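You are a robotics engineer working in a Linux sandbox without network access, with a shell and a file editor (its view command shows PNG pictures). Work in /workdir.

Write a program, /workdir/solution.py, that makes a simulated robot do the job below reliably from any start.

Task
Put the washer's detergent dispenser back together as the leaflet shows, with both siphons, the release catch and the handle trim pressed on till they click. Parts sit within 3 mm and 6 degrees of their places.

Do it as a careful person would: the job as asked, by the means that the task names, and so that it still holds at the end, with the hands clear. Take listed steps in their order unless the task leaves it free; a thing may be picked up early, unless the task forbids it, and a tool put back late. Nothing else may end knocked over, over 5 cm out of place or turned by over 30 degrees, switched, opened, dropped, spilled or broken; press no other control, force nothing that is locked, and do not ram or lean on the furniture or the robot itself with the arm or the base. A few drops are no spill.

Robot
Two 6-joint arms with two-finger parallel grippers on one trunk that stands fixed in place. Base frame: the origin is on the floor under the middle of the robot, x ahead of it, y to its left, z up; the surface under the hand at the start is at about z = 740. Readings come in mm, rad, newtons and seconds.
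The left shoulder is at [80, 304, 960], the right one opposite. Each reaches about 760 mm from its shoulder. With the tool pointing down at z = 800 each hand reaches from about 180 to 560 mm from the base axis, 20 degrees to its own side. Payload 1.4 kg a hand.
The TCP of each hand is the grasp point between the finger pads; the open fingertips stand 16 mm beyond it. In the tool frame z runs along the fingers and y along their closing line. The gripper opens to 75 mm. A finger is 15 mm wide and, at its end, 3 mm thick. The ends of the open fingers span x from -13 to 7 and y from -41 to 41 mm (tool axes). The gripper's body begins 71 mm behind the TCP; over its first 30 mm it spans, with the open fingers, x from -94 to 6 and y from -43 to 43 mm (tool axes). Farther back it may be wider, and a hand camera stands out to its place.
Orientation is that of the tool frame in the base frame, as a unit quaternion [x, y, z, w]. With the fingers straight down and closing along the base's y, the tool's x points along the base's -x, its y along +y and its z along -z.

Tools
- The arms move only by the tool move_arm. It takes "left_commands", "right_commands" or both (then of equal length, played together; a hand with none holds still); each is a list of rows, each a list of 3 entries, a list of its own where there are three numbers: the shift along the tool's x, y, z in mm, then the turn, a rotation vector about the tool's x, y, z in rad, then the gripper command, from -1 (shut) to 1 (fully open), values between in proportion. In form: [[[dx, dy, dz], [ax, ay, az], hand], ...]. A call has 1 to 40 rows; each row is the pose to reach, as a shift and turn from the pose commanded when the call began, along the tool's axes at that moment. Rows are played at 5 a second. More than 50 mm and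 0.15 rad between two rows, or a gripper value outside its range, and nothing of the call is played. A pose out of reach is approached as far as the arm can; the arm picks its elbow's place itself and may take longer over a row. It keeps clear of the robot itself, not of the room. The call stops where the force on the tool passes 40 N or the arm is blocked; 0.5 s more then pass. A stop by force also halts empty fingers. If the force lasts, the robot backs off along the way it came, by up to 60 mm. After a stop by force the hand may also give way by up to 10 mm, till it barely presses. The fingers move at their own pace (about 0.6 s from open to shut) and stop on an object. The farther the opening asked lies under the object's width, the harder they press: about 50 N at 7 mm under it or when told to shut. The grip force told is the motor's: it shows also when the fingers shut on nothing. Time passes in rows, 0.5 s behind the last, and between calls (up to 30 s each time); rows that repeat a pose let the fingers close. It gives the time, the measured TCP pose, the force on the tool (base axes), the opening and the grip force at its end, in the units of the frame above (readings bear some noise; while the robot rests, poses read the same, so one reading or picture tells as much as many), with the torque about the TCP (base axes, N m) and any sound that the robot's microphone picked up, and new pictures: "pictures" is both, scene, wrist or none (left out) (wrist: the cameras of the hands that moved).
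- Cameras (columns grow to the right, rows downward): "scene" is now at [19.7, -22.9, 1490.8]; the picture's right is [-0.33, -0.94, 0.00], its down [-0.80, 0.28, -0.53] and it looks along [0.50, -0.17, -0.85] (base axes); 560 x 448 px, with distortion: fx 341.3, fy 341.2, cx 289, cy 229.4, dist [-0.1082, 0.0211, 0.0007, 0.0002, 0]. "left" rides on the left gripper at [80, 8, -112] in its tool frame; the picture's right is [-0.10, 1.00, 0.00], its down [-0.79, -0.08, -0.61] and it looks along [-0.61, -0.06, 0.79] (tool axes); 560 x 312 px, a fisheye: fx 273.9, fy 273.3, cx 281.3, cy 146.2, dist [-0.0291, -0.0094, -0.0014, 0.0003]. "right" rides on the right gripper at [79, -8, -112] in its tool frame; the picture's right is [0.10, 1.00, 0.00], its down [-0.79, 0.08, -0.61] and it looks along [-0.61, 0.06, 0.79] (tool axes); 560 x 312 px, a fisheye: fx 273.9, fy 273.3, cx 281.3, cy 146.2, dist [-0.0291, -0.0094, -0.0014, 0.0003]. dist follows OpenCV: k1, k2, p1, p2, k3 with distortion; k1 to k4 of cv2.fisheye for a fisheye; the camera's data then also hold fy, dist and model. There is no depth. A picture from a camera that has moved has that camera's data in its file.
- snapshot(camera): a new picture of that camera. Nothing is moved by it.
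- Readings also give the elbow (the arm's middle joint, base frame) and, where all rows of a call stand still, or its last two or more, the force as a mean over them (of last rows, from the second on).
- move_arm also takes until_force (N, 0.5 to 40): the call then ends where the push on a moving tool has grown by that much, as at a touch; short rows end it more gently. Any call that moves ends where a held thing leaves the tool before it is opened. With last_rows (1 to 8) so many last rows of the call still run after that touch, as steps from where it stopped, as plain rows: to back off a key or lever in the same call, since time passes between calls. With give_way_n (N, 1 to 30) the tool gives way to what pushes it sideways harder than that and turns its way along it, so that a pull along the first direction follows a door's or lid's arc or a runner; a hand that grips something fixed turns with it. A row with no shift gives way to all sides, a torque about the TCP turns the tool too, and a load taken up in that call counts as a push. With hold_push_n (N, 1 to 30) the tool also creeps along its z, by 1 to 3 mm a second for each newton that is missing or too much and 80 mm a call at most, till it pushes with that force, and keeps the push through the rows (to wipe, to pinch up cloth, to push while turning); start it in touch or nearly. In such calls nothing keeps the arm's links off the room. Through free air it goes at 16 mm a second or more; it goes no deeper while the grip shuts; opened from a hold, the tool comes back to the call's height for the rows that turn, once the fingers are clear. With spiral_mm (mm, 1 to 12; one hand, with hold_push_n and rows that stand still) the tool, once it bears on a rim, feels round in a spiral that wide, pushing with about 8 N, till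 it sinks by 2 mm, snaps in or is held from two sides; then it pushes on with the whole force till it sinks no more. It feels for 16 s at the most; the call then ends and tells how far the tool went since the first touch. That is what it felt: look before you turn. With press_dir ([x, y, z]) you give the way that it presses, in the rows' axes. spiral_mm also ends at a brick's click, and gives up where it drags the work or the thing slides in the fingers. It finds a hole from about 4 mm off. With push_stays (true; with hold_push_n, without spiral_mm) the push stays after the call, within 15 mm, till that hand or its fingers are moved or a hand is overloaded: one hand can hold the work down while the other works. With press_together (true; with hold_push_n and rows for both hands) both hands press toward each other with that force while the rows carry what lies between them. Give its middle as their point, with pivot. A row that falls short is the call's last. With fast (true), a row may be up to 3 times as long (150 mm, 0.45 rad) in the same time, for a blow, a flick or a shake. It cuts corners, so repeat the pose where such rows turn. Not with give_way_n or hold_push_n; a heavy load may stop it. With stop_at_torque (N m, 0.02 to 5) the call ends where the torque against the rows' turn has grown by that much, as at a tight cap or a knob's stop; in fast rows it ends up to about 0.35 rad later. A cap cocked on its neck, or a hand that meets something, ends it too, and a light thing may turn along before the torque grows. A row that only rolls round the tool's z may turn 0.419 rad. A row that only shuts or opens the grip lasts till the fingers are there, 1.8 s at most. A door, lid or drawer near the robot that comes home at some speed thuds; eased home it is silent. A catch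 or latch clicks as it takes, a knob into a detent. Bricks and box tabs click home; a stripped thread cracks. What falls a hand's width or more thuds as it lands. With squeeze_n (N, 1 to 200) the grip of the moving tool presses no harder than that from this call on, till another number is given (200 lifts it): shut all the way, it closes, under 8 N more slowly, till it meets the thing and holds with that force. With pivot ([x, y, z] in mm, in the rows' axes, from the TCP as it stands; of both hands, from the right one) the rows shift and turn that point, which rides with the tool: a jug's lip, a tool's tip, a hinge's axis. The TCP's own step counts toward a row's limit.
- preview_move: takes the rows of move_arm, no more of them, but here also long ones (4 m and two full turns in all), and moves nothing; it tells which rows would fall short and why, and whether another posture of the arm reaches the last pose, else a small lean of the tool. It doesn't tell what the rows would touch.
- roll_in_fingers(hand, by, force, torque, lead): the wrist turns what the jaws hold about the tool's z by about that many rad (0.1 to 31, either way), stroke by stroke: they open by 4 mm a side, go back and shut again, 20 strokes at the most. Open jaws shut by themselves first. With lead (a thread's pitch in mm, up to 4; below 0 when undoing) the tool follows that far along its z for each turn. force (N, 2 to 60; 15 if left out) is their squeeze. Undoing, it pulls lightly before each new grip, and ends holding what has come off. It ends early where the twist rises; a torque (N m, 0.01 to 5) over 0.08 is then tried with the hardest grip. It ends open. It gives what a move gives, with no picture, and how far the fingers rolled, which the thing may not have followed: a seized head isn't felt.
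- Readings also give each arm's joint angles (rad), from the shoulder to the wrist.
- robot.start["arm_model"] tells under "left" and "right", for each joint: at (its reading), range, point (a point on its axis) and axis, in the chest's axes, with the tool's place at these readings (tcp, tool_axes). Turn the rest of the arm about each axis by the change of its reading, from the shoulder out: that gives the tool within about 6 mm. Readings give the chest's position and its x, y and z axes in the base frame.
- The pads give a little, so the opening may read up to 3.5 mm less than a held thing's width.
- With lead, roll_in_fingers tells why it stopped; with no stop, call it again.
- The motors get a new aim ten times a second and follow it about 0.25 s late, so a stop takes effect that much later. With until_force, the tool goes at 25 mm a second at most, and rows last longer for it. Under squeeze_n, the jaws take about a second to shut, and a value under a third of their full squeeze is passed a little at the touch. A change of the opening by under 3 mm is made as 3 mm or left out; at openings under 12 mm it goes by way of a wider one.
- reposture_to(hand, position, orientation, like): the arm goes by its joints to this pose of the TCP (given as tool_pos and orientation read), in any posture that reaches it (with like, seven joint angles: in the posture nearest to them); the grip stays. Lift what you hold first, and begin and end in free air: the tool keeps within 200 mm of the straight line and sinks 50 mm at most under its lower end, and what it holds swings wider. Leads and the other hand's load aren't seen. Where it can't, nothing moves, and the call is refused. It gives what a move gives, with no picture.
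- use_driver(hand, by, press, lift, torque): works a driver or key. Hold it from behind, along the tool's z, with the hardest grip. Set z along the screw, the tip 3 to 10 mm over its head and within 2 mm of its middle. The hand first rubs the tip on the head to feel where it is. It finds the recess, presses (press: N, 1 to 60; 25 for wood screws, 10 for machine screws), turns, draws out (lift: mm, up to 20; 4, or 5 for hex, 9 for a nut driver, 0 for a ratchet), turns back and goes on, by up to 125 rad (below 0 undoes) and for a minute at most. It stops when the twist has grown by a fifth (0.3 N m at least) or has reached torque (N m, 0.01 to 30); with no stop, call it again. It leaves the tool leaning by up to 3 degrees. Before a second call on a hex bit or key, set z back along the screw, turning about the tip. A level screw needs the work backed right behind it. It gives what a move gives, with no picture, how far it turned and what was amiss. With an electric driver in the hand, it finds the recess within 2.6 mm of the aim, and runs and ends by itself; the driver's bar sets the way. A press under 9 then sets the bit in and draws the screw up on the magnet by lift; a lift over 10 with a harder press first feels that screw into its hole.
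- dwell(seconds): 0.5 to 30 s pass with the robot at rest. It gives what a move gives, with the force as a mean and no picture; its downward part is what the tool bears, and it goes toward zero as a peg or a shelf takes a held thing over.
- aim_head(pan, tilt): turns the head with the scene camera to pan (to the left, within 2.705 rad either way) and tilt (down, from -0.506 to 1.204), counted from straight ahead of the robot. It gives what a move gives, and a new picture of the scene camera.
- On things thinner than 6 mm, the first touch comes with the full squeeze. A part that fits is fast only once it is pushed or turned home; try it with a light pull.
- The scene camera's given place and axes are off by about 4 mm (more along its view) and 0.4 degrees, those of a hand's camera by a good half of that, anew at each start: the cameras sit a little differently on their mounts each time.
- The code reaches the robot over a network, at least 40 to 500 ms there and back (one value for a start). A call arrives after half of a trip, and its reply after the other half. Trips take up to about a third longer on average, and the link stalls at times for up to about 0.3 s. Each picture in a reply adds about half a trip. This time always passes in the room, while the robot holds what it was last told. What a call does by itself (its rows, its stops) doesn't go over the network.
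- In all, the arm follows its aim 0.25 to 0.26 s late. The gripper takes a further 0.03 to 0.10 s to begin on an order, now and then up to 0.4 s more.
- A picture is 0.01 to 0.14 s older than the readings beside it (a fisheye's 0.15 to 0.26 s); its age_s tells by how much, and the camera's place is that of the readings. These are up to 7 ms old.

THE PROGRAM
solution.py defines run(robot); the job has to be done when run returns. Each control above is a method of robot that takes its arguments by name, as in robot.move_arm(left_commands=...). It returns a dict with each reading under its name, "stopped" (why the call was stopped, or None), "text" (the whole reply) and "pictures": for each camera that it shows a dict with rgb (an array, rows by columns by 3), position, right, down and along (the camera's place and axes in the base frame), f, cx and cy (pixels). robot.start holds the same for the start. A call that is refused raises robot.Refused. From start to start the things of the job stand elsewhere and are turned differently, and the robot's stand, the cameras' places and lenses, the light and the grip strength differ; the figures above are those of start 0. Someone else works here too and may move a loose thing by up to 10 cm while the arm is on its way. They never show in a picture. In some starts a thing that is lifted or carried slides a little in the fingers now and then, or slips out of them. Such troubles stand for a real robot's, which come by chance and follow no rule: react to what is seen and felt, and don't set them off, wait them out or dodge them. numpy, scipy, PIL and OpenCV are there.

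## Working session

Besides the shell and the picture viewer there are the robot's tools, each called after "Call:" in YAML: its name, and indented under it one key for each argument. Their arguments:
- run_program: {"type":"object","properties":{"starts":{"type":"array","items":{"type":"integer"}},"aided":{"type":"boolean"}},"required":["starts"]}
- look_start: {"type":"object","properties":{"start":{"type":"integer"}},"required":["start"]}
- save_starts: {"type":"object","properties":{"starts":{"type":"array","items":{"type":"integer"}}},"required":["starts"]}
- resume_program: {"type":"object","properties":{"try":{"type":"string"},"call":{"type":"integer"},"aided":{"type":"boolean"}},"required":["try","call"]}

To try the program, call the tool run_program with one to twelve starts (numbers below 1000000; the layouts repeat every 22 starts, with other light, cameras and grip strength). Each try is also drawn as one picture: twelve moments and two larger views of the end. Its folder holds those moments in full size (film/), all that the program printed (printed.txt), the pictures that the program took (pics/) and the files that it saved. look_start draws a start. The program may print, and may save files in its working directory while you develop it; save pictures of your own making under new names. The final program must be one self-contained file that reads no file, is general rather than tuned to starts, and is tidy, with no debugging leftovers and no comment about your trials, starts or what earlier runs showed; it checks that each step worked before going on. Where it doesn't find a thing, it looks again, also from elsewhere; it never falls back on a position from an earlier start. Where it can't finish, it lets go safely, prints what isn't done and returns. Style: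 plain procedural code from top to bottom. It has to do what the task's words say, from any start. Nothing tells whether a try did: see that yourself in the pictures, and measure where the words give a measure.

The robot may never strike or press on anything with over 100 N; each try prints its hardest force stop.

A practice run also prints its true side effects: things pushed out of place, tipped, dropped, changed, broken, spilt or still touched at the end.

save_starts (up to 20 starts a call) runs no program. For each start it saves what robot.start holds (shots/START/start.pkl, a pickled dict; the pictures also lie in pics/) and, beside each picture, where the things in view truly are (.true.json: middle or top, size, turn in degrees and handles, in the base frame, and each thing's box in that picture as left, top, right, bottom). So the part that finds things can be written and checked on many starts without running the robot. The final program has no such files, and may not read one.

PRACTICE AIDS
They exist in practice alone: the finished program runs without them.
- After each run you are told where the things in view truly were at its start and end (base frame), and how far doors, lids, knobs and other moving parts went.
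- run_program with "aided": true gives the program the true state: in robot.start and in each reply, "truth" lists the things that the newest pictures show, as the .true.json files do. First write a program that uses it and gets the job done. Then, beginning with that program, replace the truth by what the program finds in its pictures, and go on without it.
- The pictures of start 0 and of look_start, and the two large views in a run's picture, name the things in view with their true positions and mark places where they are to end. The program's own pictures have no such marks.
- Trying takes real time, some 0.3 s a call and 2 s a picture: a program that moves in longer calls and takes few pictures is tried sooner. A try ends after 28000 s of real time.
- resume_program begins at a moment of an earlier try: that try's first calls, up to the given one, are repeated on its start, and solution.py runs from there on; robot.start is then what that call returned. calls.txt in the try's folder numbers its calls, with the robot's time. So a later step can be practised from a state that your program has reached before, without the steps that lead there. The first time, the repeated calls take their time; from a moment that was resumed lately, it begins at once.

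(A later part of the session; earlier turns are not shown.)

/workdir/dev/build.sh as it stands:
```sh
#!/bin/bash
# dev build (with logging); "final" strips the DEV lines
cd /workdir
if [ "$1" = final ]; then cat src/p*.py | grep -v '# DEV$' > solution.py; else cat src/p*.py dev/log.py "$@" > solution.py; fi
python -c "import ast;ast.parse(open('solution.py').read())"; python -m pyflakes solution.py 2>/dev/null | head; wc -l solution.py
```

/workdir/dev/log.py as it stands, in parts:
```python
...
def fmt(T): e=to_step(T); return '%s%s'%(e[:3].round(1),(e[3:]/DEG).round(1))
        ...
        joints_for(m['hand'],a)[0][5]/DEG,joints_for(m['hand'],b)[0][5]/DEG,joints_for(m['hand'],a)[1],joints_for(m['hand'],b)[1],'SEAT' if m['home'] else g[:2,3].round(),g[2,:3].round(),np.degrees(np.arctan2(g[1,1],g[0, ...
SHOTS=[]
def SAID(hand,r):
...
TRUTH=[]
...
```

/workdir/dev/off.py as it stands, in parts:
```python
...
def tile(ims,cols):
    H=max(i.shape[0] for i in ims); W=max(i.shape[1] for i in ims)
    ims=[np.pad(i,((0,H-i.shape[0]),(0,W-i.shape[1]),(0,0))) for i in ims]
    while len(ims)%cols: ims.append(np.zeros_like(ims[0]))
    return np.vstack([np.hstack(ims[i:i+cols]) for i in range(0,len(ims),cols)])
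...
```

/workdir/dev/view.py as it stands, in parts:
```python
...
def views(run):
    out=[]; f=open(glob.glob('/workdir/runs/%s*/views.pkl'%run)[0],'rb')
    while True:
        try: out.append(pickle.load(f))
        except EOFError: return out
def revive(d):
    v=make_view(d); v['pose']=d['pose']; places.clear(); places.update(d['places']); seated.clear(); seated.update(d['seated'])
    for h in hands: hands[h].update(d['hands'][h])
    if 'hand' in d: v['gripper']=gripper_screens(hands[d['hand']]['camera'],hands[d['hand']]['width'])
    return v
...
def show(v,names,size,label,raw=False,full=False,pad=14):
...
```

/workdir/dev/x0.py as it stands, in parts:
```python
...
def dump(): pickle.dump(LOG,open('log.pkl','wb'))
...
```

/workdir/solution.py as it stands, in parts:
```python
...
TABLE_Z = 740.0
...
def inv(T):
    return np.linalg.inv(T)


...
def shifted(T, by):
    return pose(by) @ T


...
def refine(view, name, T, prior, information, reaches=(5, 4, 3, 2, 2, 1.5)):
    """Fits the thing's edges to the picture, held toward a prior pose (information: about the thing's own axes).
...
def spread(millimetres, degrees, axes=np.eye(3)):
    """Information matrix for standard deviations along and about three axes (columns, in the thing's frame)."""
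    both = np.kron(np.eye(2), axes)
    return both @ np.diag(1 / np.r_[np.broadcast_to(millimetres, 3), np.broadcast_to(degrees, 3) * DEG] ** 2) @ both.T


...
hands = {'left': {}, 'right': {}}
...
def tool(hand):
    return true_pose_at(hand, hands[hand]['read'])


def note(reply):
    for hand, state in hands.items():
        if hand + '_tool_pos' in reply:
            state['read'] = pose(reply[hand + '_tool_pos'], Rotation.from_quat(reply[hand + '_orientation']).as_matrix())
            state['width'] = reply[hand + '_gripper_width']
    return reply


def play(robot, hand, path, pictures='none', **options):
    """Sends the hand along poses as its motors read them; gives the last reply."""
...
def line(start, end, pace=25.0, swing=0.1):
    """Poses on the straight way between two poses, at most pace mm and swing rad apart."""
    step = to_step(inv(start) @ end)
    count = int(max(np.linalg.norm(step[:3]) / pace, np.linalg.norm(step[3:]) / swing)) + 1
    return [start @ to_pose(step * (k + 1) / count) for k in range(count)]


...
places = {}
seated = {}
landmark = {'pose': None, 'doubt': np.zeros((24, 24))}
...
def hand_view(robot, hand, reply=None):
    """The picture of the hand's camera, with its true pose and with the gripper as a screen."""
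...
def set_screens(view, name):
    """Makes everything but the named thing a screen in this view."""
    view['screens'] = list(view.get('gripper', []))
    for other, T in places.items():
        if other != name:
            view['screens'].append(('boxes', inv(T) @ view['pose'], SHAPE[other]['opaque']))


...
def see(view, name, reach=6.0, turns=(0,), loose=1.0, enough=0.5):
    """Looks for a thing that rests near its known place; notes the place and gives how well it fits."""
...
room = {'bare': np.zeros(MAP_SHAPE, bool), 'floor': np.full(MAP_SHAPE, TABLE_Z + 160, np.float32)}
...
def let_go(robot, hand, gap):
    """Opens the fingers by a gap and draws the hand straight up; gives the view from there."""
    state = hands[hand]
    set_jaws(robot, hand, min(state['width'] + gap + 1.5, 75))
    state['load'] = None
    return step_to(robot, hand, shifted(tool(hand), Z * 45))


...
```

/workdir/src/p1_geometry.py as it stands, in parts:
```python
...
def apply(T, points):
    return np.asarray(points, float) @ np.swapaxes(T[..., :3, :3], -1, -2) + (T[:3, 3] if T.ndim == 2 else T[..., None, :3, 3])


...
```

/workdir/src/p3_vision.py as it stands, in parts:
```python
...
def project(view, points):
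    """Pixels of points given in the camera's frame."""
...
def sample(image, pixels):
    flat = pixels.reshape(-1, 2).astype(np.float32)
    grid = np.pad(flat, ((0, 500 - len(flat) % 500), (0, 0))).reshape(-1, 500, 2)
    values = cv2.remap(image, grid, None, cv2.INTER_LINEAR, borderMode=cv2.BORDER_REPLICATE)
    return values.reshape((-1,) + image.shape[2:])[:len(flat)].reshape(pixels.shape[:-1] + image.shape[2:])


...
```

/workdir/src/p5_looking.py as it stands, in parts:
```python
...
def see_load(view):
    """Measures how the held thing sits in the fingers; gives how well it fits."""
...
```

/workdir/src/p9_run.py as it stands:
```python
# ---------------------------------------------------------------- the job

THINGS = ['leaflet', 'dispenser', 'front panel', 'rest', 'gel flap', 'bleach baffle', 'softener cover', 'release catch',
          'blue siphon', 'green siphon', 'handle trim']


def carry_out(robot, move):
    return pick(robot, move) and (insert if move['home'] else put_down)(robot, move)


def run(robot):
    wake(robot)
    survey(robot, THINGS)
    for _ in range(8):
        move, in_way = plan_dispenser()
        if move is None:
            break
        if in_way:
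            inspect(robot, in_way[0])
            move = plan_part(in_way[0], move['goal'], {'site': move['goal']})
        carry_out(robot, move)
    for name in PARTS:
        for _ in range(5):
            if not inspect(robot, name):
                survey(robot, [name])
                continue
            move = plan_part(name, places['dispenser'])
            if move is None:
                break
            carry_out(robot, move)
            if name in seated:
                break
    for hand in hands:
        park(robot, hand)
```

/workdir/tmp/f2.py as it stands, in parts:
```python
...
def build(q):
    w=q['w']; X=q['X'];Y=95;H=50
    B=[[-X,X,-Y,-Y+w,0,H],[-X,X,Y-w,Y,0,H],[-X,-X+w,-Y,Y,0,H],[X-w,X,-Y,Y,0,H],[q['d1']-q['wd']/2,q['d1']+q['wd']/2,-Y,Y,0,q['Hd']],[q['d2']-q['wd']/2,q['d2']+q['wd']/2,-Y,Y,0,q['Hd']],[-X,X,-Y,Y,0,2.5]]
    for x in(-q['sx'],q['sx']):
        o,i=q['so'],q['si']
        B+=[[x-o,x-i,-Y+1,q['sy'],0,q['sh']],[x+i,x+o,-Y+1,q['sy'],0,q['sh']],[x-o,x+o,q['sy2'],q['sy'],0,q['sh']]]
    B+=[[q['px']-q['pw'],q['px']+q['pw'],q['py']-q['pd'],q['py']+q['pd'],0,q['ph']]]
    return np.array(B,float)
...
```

```bash
cd /workdir; python - <<'E'
s=open('dev/log.py').read()
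a=s.index('SHOTS=[]')
s=s[:a]+'''SHOTS=[]; TRUTH=[]; NOW=[0]
def SAID(hand,r):
    keep=[l for l in r['text'].split('\\n') if l and not l.startswith(('left_','right_','chest','head pan','time:','left joints','right joints','Picture','picture'))]
    t=' | '.join(keep).replace('the force on the tool changed by as much as was asked; the commanded pose now lies on the row\\'s line, as far along as the tool got','touch')
    if r['stopped'] or 'click' in t or 'thud' in t or 'reach' in t or 'sound' in t: print('   >>',t[:260],np.array(r[hand+'_force']),'t=%.0f'%r['time'],flush=True)
    NOW[0]=r['time']
    if r.get('truth'): TRUTH[:]=r['truth']
def SHOW(view,tag):
    import zlib,copy
    d={k:v for k,v in view.items() if k not in('maps','log','colour','screens','gripper')}
    d.update(tag=tag,places=places,truth=TRUTH,hands=hands,seated=seated,landmark=landmark,time=NOW[0],room=zlib.compress(pickle.dumps(room),1),move=globals().get('MOVE'))
    with open('views.pkl','ab') as f: pickle.dump(d,f)
    print('#%d'%len(SHOTS),end=' '); SHOTS.append(tag)
def restore(robot):
    import zlib,base64
    d=pickle.loads(zlib.decompress(base64.b64decode(STATE)))
    places.update(d['places']); seated.update(d['seated'])
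    for h in hands: hands[h].update(d['hands'][h])
    if 'landmark' in d: landmark.update(d['landmark']); room.update(pickle.loads(zlib.decompress(d['room'])))
    else: room['floor'][:]=TABLE_Z; landmark['doubt'][:18,:18]=np.eye(18)*1e-6
    note(robot.start); return d.get('move')
'''
open('dev/log.py','w').write(s)
s=open('src/p9_run.py').read()
s=s.replace("def carry_out(robot, move):\n","def carry_out(robot, move):\n    globals()['MOVE'] = move  # DEV\n")
open('src/p9_run.py','w').write(s)
E
cat > dev/resume.py <<'E'
"""resume.py RUN VIEW script.py : builds solution.py with the state of that view; prints the call to resume from"""
import os,zlib,base64,sys
A=sys.argv; __name__='x'; exec(open('/workdir/dev/view.py').read())
d=views(A[1])[int(A[2])]; st={k:d[k] for k in('places','seated','hands','landmark','room','move') if k in d}
open('/workdir/tmp/state.py','w').write('STATE=%r\n'%base64.b64encode(zlib.compress(pickle.dumps(st))))
os.system('/workdir/dev/build.sh tmp/state.py '+A[3])
run=glob.glob('/workdir/runs/%s*'%A[1])[0]
if 'time' in d: print(run,min(((abs(float(l.split()[1])-d['time']),l.strip()) for l in open(run+'/calls.txt') if l[0].isdigit())))
E
cat > dev/r1.py <<'E'
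def run(robot):
    restore(robot); hand='right'; s=hands[hand]; name=s['load'][0]
    def look(reply):
        view=hand_view(robot,hand,reply); places[name]=tool(hand)@s['load'][1]; f=see(view,'dispenser',3)
        set_screens(view,name); prior=inv(s['camera'])@s['load'][1]
        T,g,_=refine(view,name,prior,prior,spread(1,.5),(3,2,2,1.5)); places[name]=view['pose']@T; SHOW(view,'x')
        print('%.2f %.2f'%(f,g),fmt(inv(places['dispenser'])@places[name]),'cmd',(s['aim']-s['read'])[:3,3],np.array(reply[hand+'_force']),[k for k in reply if 'sound' in k])
    landmark['pose']=None
    for k in range(7):
        end=shifted(s['aim'],-Z*7); r=play(robot,hand,line(s['aim'],end,4)+[end]*2,'wrist'); look(r)
        if 'click' in r['text']: print(r['text'][:400],r.keys())
        if r['stopped']: break
    end=shifted(s['read'],Z*2); look(play(robot,hand,line(s['aim'],end,8)+[end]*2,'wrist'))
    view=let_go(robot,hand,8); print(see(view,'dispenser',4),see(view,name,4),fmt(inv(places['dispenser'])@places[name])); SHOW(view,'x')
    print([t for t in TRUTH if t['name'] in(name,'detergent dispenser')])
E
python dev/resume.py 018 36 dev/r1.py
```

```text
1448 solution.py
```

Call:
resume_program:
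  try: "018_start2"
  call: 74
  aided: true

```text
start 2: the program ran to its end; ended at 346 s after 8 calls; force stops 1, the hardest at 40 N; side effects: dd body is still touched; picture: runs/019_start2/film.png
truly, at the start (base frame, mm): detergent dispenser middle [430.0, -264.0, 767.0], turned -92.0 degrees; gel flap middle [455.0, 29.0, 779.0], turned -84.0 degrees; bleach baffle middle [466.0, -71.0, 779.0], turned -84.0 degrees; softener cover middle [380.0, -391.0, 753.0], turned 95.0 degrees; front panel middle [656.0, 53.0, 776.0], turned -70.0 degrees; blue siphon middle [375.0, -112.0, 749.0], turned 23.0 degrees; green siphon middle [610.0, -553.0, 749.0], turned -177.0 degrees; release catch middle [429.0, -456.0, 751.0], turned -166.0 degrees; handle trim middle [381.0, -530.0, 747.0], turned 93.0 degrees; drying mat middle [574.0, -283.0, 741.0], turned -93.0 degrees
truly, at the end (base frame, mm): detergent dispenser middle [307.0, -203.0, 799.0], turned 179.0 degrees; gel flap middle [455.0, 29.0, 779.0], turned -84.0 degrees; bleach baffle middle [466.0, -71.0, 779.0], turned -84.0 degrees; softener cover middle [380.0, -391.0, 753.0], turned 95.0 degrees; front panel middle [656.0, 53.0, 776.0], turned -70.0 degrees; blue siphon middle [295.0, -254.0, 799.0], turned 143.0 degrees; green siphon middle [610.0, -553.0, 749.0], turned -177.0 degrees; release catch middle [429.0, -456.0, 751.0], turned -166.0 degrees; handle trim middle [381.0, -530.0, 747.0], turned 93.0 degrees; drying mat middle [574.0, -283.0, 741.0], turned -93.0 degrees; slotted rest middle [500.0, -17.0, 750.0], turned -84.0 degrees
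#0 0.99 0.46 [10.6 50.9  6.5][ 0.  -0.4 -0.2] cmd [ 0.1 -0.8 -5.8] [-3.1 -0.2  7.5] []
#1 0.97 0.42 [11.  50.7  5.6][ 0.1 -0.5 -0.4] cmd [  0.   -1.3 -11. ] [-3.5 -0.4 16.1] []
#2 0.98 0.51 [10.9 50.9  5.5][ 0.2 -0.5 -0.5] cmd [  0.2  -1.2 -17.3] [-5.7  0.8 22.2] []
#3 0.97 0.62 [10.9 51.3  5.4][ 1.1 -0.5 -0.7] cmd [  0.7  -0.9 -22.6] [-6.2  1.9 29.2] []
   >> stops so far: 1, the hardest at 40 N | stopped in row 4 (right hand): the force on the tool passed its limit at 40 N (the readings are from after the stop); the commanded pose is now the measured one [-1.1  0.5  2. ] t=335
#4 0.98 0.63 [11.  51.3  5.4][ 1.5 -0.5 -0.9] cmd [0. 0. 0.] [-1.1  0.5  2. ] []
#5 0.98 0.64 [10.9 51.3  5.3][ 1.4 -0.5 -1.1] cmd [-2.5 -0.9  2.9] [-0.1  0.   1.5] []
0.15680349 0.003667857 [10.9 51.3  5.3][ 1.4 -0.5 -1.1]
#6 [{'name': 'detergent dispenser', 'centre': [307.0, -203.0, 799.0], 'size': [156.0, 190.0, 50.0], 'yaw': 179.0, 'tilt': 1, 'foot_top_z': [772.0, 827.0]}, {'name': 'blue siphon', 'centre': [295.0, -254.0, 799.0], 'size': [18.0, 18.0, 35.0], 'yaw': 143.0, 'tilt': 1, 'foot_top_z': [782.0, 817.0]}]
```

```bash
cd /workdir; cat runs/019_start2/calls.txt | tail -9; python dev/view.py 019 560 3 '0,3,4,5,6:blue*!'; python - <<'E'
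__name__='x'; exec(open('/workdir/dev/view.py').read())
for d in views('019'): print(d['hands']['right']['width'],d['hands']['right']['opening'],d['hands']['right']['read'][:3,3],[t['foot_top_z'] for t in d['truth'] if 'blue' in t['name'] or 'disp' in t['name']])
E
```

```text
74 326.9 s move_arm
75 328.5 s move_arm
76 330.2 s move_arm
77 331.9 s move_arm
78 333.6 s move_arm
79 335.2 s move_arm
80 336.7 s move_arm
81 343.6 s move_arm
82 345.5 s move_arm
16.2 0 [ 301.8 -245.9  773.4] [[740.0, 790.0], [748.0, 783.0]]
16.2 0 [ 301.9 -245.4  771.6] [[740.0, 790.0], [747.0, 782.0]]
16.2 0 [ 301.7 -245.5  770.9] [[740.0, 790.0], [747.0, 782.0]]
16.2 0 [ 301.2 -245.8  769.2] [[740.0, 790.0], [747.0, 782.0]]
16.2 0 [ 299.9 -245.7  773.4] [[740.0, 792.0], [748.0, 784.0]]
16.2 0 [ 302.4 -244.8  772.5] [[740.0, 790.0], [747.0, 782.0]]
21.0 25.7 [ 292.8 -249.3  808.5] [[772.0, 827.0], [782.0, 817.0]]
```

View /workdir/tmp/v.png

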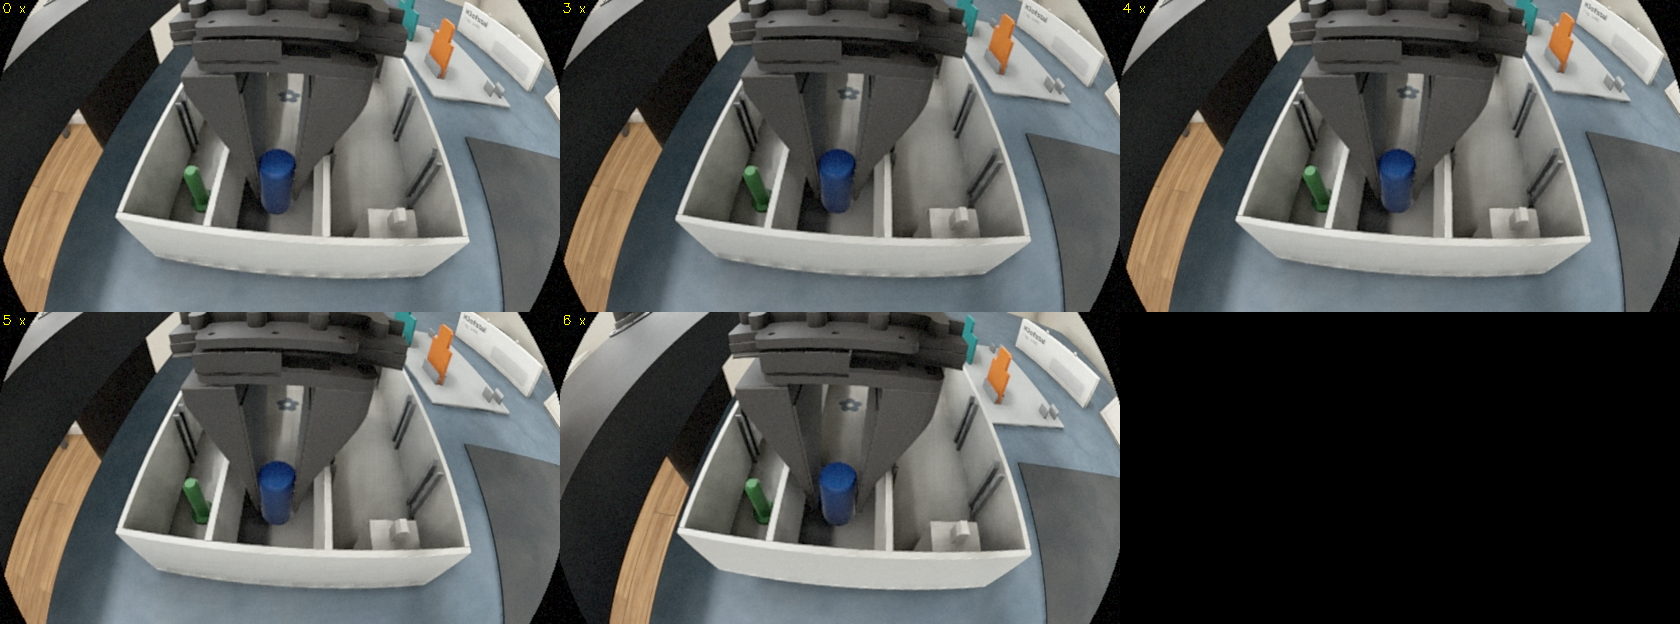

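```bash
cd /workdir; sed -n 76,80p runs/018_start2/calls.txt; cat > dev/r1.py <<'E'
def odd(r): return [l for l in r['text'].split('\n') if l and not l.startswith(('left_','right_','chest','head pan','time:','left joints','right joints'))], [k for k in r if not k.startswith(('left','right','chest','head','time','text','stopped','truth','pictures'))]
def zs(r): return [t['foot_top_z'] for t in r['truth'] if 'blue' in t['name'] or 'disp' in t['name']]
def run(robot):
    restore(robot); hand='right'; s=hands[hand]; name=s['load'][0]; print(odd(robot.start))
    base=s['aim'].copy()
    for depth in (0,8,16,24):
        for d in (-depth,14):
            end=shifted(base,Z*d); r=play(robot,hand,line(s['aim'],end,4)+[end]*4,'wrist'); print(d,zs(r),np.array(r['right_force']),odd(r))
E
python dev/resume.py 018 36 dev/r1.py
```

```text
76 330.2 s move_arm
77 331.8 s move_arm
78 333.9 s move_arm
79 335.9 s move_arm
80 342.3 s move_arm
1441 solution.py
```

Call:
resume_program:
  try: "018_start2"
  call: 74
  aided: true

```text
start 2: the program ran to its end; ended at 351 s after 8 calls; force stops 0; side effects: dd siphon blue is still touched; picture: runs/020_start2/film.png
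truly, at the start (base frame, mm): detergent dispenser middle [430.0, -264.0, 767.0], turned -92.0 degrees; gel flap middle [455.0, 29.0, 779.0], turned -84.0 degrees; bleach baffle middle [466.0, -71.0, 779.0], turned -84.0 degrees; softener cover middle [380.0, -391.0, 753.0], turned 95.0 degrees; front panel middle [656.0, 53.0, 776.0], turned -70.0 degrees; blue siphon middle [375.0, -112.0, 749.0], turned 23.0 degrees; green siphon middle [610.0, -553.0, 749.0], turned -177.0 degrees; release catch middle [429.0, -456.0, 751.0], turned -166.0 degrees; handle trim middle [381.0, -530.0, 747.0], turned 93.0 degrees; drying mat middle [574.0, -283.0, 741.0], turned -93.0 degrees
truly, at the end (base frame, mm): detergent dispenser middle [310.0, -202.0, 776.0], turned -180.0 degrees; gel flap middle [455.0, 29.0, 779.0], turned -84.0 degrees; bleach baffle middle [466.0, -71.0, 779.0], turned -84.0 degrees; softener cover middle [380.0, -391.0, 753.0], turned 95.0 degrees; front panel middle [656.0, 53.0, 776.0], turned -70.0 degrees; blue siphon middle [299.0, -255.0, 776.0], turned 144.0 degrees; green siphon middle [610.0, -553.0, 749.0], turned -177.0 degrees; release catch middle [429.0, -456.0, 751.0], turned -166.0 degrees; handle trim middle [381.0, -530.0, 747.0], turned 93.0 degrees; drying mat middle [574.0, -283.0, 741.0], turned -93.0 degrees; slotted rest middle [500.0, -17.0, 750.0], turned -84.0 degrees
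(["stopped in row 14 (right hand): the force on the tool changed by as much as was asked; the commanded pose now lies on the row's line, as far along as the tool got"], ['arm_model'])
0 [[740.0, 790.0], [748.0, 784.0]] [0.1 0.1 0.5] ([], [])
14 [[740.0, 790.0], [759.0, 795.0]] [ 0.   0.6 -2. ] ([], [])
-8 [[740.0, 790.0], [748.0, 783.0]] [-1.6  0.5  7. ] ([], [])
14 [[740.0, 790.0], [760.0, 796.0]] [ 0.8  0.3 -2.4] ([], [])
-16 [[740.0, 790.0], [747.0, 782.0]] [-4.2  1.  16.2] (['heard: snap'], ['heard'])
14 [[748.0, 803.0], [758.0, 794.0]] [-0.3 -0.5 -3.9] ([], [])
-24 [[740.0, 790.0], [747.0, 782.0]] [-7.  -0.4 23.8] ([], [])
14 [[749.0, 804.0], [759.0, 794.0]] [-0.9  0.  -4.8] ([], [])
```

```bash
cd /workdir; cat > tmp/c2.py <<'E'
__name__='x'; exec(open('/workdir/dev/view.py').read())
V=views('018'); ims=[]
for n,idx in (('blue siphon',(1,4,7,22)),('green siphon',(41,50,59,62))):
  for i in idx:
    v=revive(V[i]); see(v,n,4); T=inv(v['pose'])@places[n]; end=35.0*(inv(T)[2,3]>17.5); ang=np.arange(16)*np.pi/8
    L=sample(v['colour'].sum(2),project(v,apply(T,[(r*np.cos(a),r*np.sin(a),end) for a in ang for r in(1,2.5,4,5.2)])))
    print(i,n,'%.2f'%(np.ptp(np.percentile(L,(8,92)))/np.median(L)),end=' | ')
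print()
for n,idx in (('blue siphon',(2,5,8,9,10,11,12,13)),('front panel',(133,134,135,137,139,141,142,143,144,146,148,150,151,157,158,159))):
  for i in idx:
    v=revive(V[i]); t=time.time()
    if V[i]['tag'] in('lifted','over','ins'): f=see_load(v)
    else: f=see(v,n,10,(-6,0,6),2,0)
    ims.append(show(v,[n],290,'%d %s %.2f %.1fs'%(i,v['tag'],f,time.time()-t)))
cv2.imwrite('tmp/v.png',tile(ims,6))
E
python tmp/c2.py; grep -A22 'plan front panel 3.4' runs/018_start2/printed.txt | grep 'pick' | cut -c1-80|head -12;  grep -A7 'plan front panel 0.1' runs/018_start2/printed.txt | cut -c1-80
```

```text
1 blue siphon 0.22 | 4 blue siphon 0.22 | 7 blue siphon 0.24 | 22 blue siphon 0.04 | 41 green siphon 1.56 | 50 green siphon 0.35 | 59 green siphon 0.03 | 62 green siphon 0.04 | 
  pick 0.66 [51.8 -5.9 18.6][0.4 1.  0.1]
      #134   pick 0.18 [10.5  2.6  8.6][-0.4 -0.2  0.6]
  pick 0.66 [43.4 -7.  27.6][1.  1.3 0.2]
      #137   pick 0.52 [16.8  0.7  9.8][0.  0.2 0.5]
      #138   pick 0.45 [ 4.4 -1.8  2.8][0.4 0.4 0.2]
      #139   pick 0.41 [-1.9 -0.1 -0.4][-0.1 -0.1 -0.3]
      #140   pick 0.43 [-1.1  0.2  0.1][-0.3 -0.3 -0.1]
  pick 0.94 [-1.   3.2 46.9][-0.8 -1.3 -0.5]
      #146   pick 0.85 [ 3.9  2.  20.2][-1.   0.3 -0.2]
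      #147   pick 0.86 [ 1.9 -1.9 -1.4][ 0.2 -0.2  0.2]
      #148   pick 0.85 [ 0.4 -1.7 -2.5][ 0.  -0.5  0.4]
      #149   pick 0.74 [-1.6 -0.5 -2.9][-0.4 -0.1 -0.2]
      #145 plan front panel 0.1 right w16+24 lean 0->0 skew 0 roll -29->34 m 0.4
  pick 0.94 [-1.   3.2 46.9][-0.8 -1.3 -0.5]
      #146   pick 0.85 [ 3.9  2.  20.2][-1.   0.3 -0.2]
      #147   pick 0.86 [ 1.9 -1.9 -1.4][ 0.2 -0.2  0.2]
      #148   pick 0.85 [ 0.4 -1.7 -2.5][ 0.  -0.5  0.4]
      #149   pick 0.74 [-1.6 -0.5 -2.9][-0.4 -0.1 -0.2]
      #150   shut 15.5 [-1.6  0.  -2.9][ 0.  -0.1  0. ]
  lifted 0.70 15.5 [-1.5 -0.  -3. ][-0.  -0.1 -0.2]
```

View /workdir/tmp/v.png

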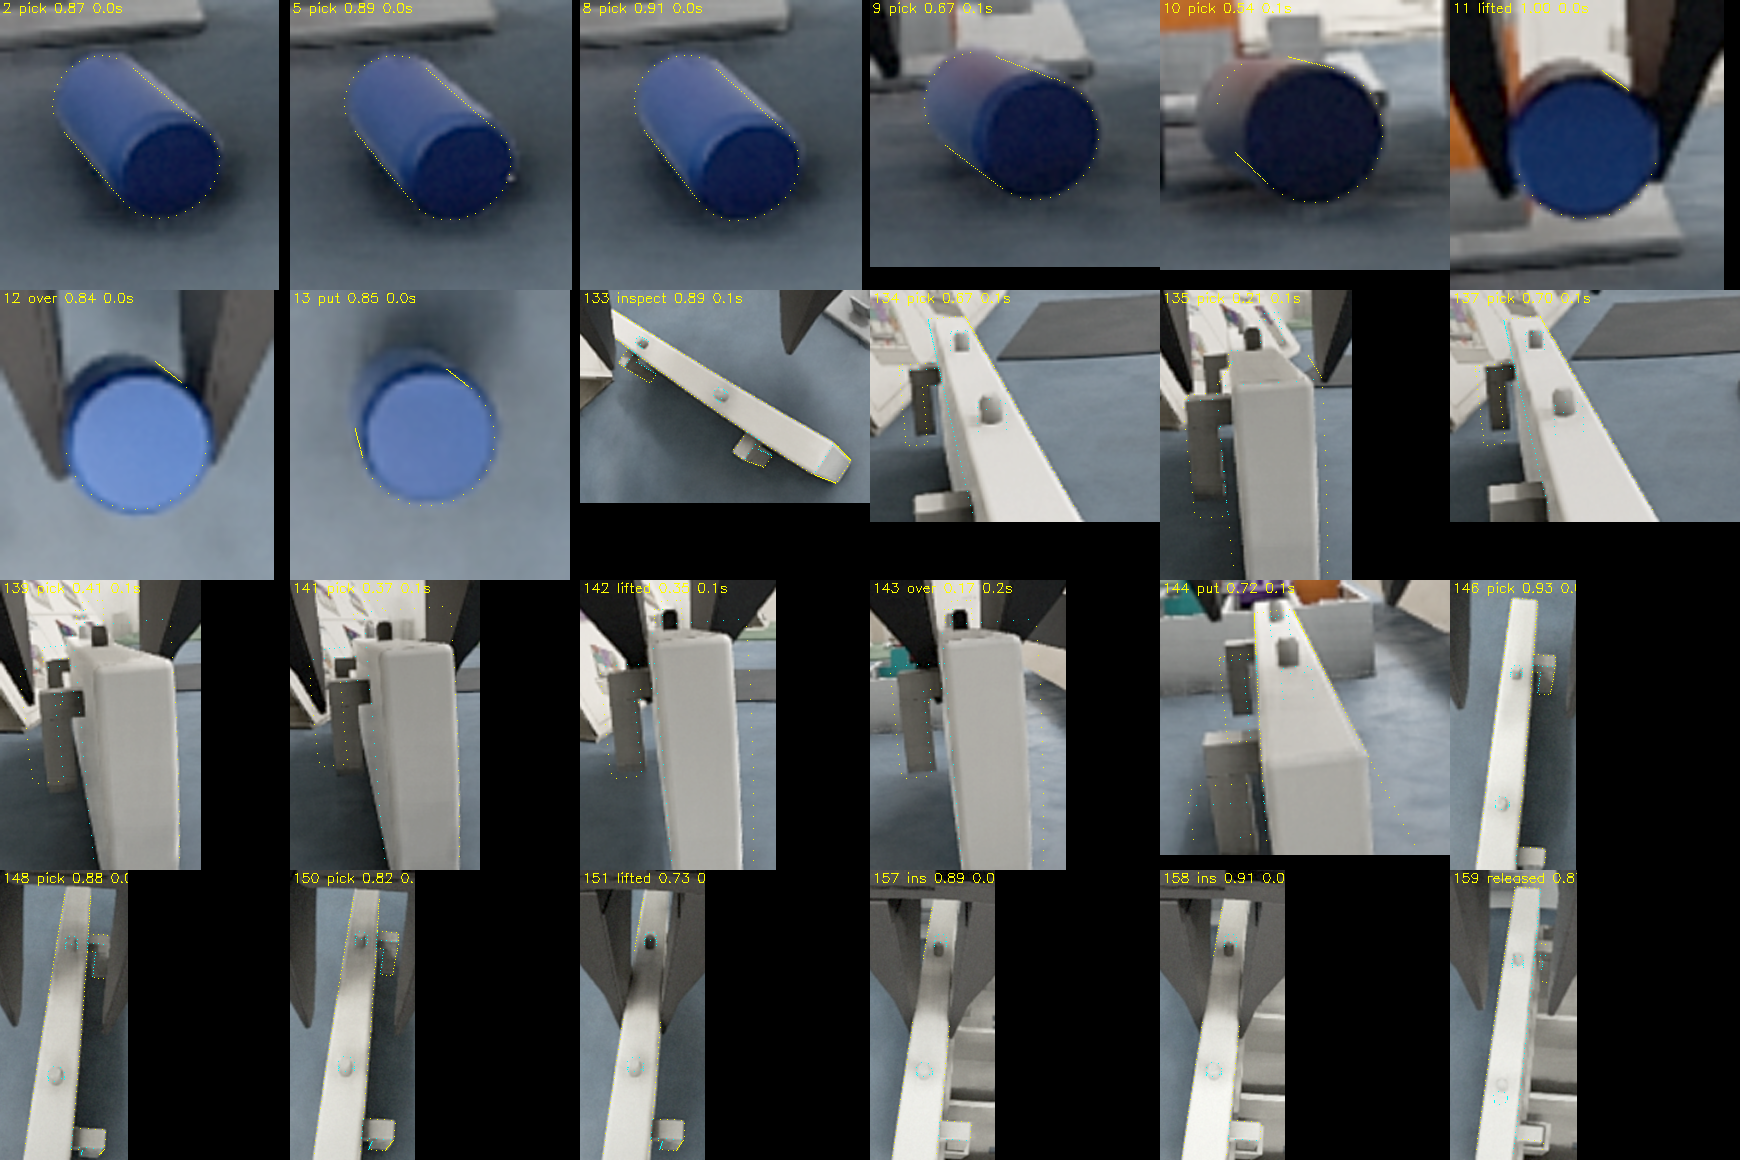

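```bash
cd /workdir; wc -l src/*.py dev/*.py; cat dev/build.sh
```

```text
   120 src/p1_geometry.py
   145 src/p2_shapes.py
   235 src/p3_vision.py
    77 src/p4_moves.py
   124 src/p5_looking.py
   126 src/p6_room.py
   249 src/p7_planning.py
   290 src/p8_skills.py
    35 src/p9_run.py
    99 dev/base.py
    13 dev/crop.py
    15 dev/e1.py
    21 dev/e2.py
    18 dev/e3.py
    17 dev/e4.py
     7 dev/e5.py
    74 dev/eng0.py
    26 dev/layouts.py
    31 dev/log.py
    14 dev/mont.py
    36 dev/off.py
     8 dev/r1.py
     8 dev/resume.py
    34 dev/view.py
    52 dev/vis0.py
    99 dev/x0.py
    20 dev/x1.py
     8 dev/x2.py
    34 dev/x3.py
    17 dev/x4.py
    13 dev/x5.py
  2065 total
#!/bin/bash
# dev build (with logging); "final" strips the DEV lines
cd /workdir
if [ "$1" = final ]; then cat src/p*.py | grep -v '# DEV$' > solution.py; else cat src/p*.py dev/log.py "$@" > solution.py; fi
python -c "import ast;ast.parse(open('solution.py').read())"; python -m pyflakes solution.py 2>/dev/null | head; wc -l solution.py
```

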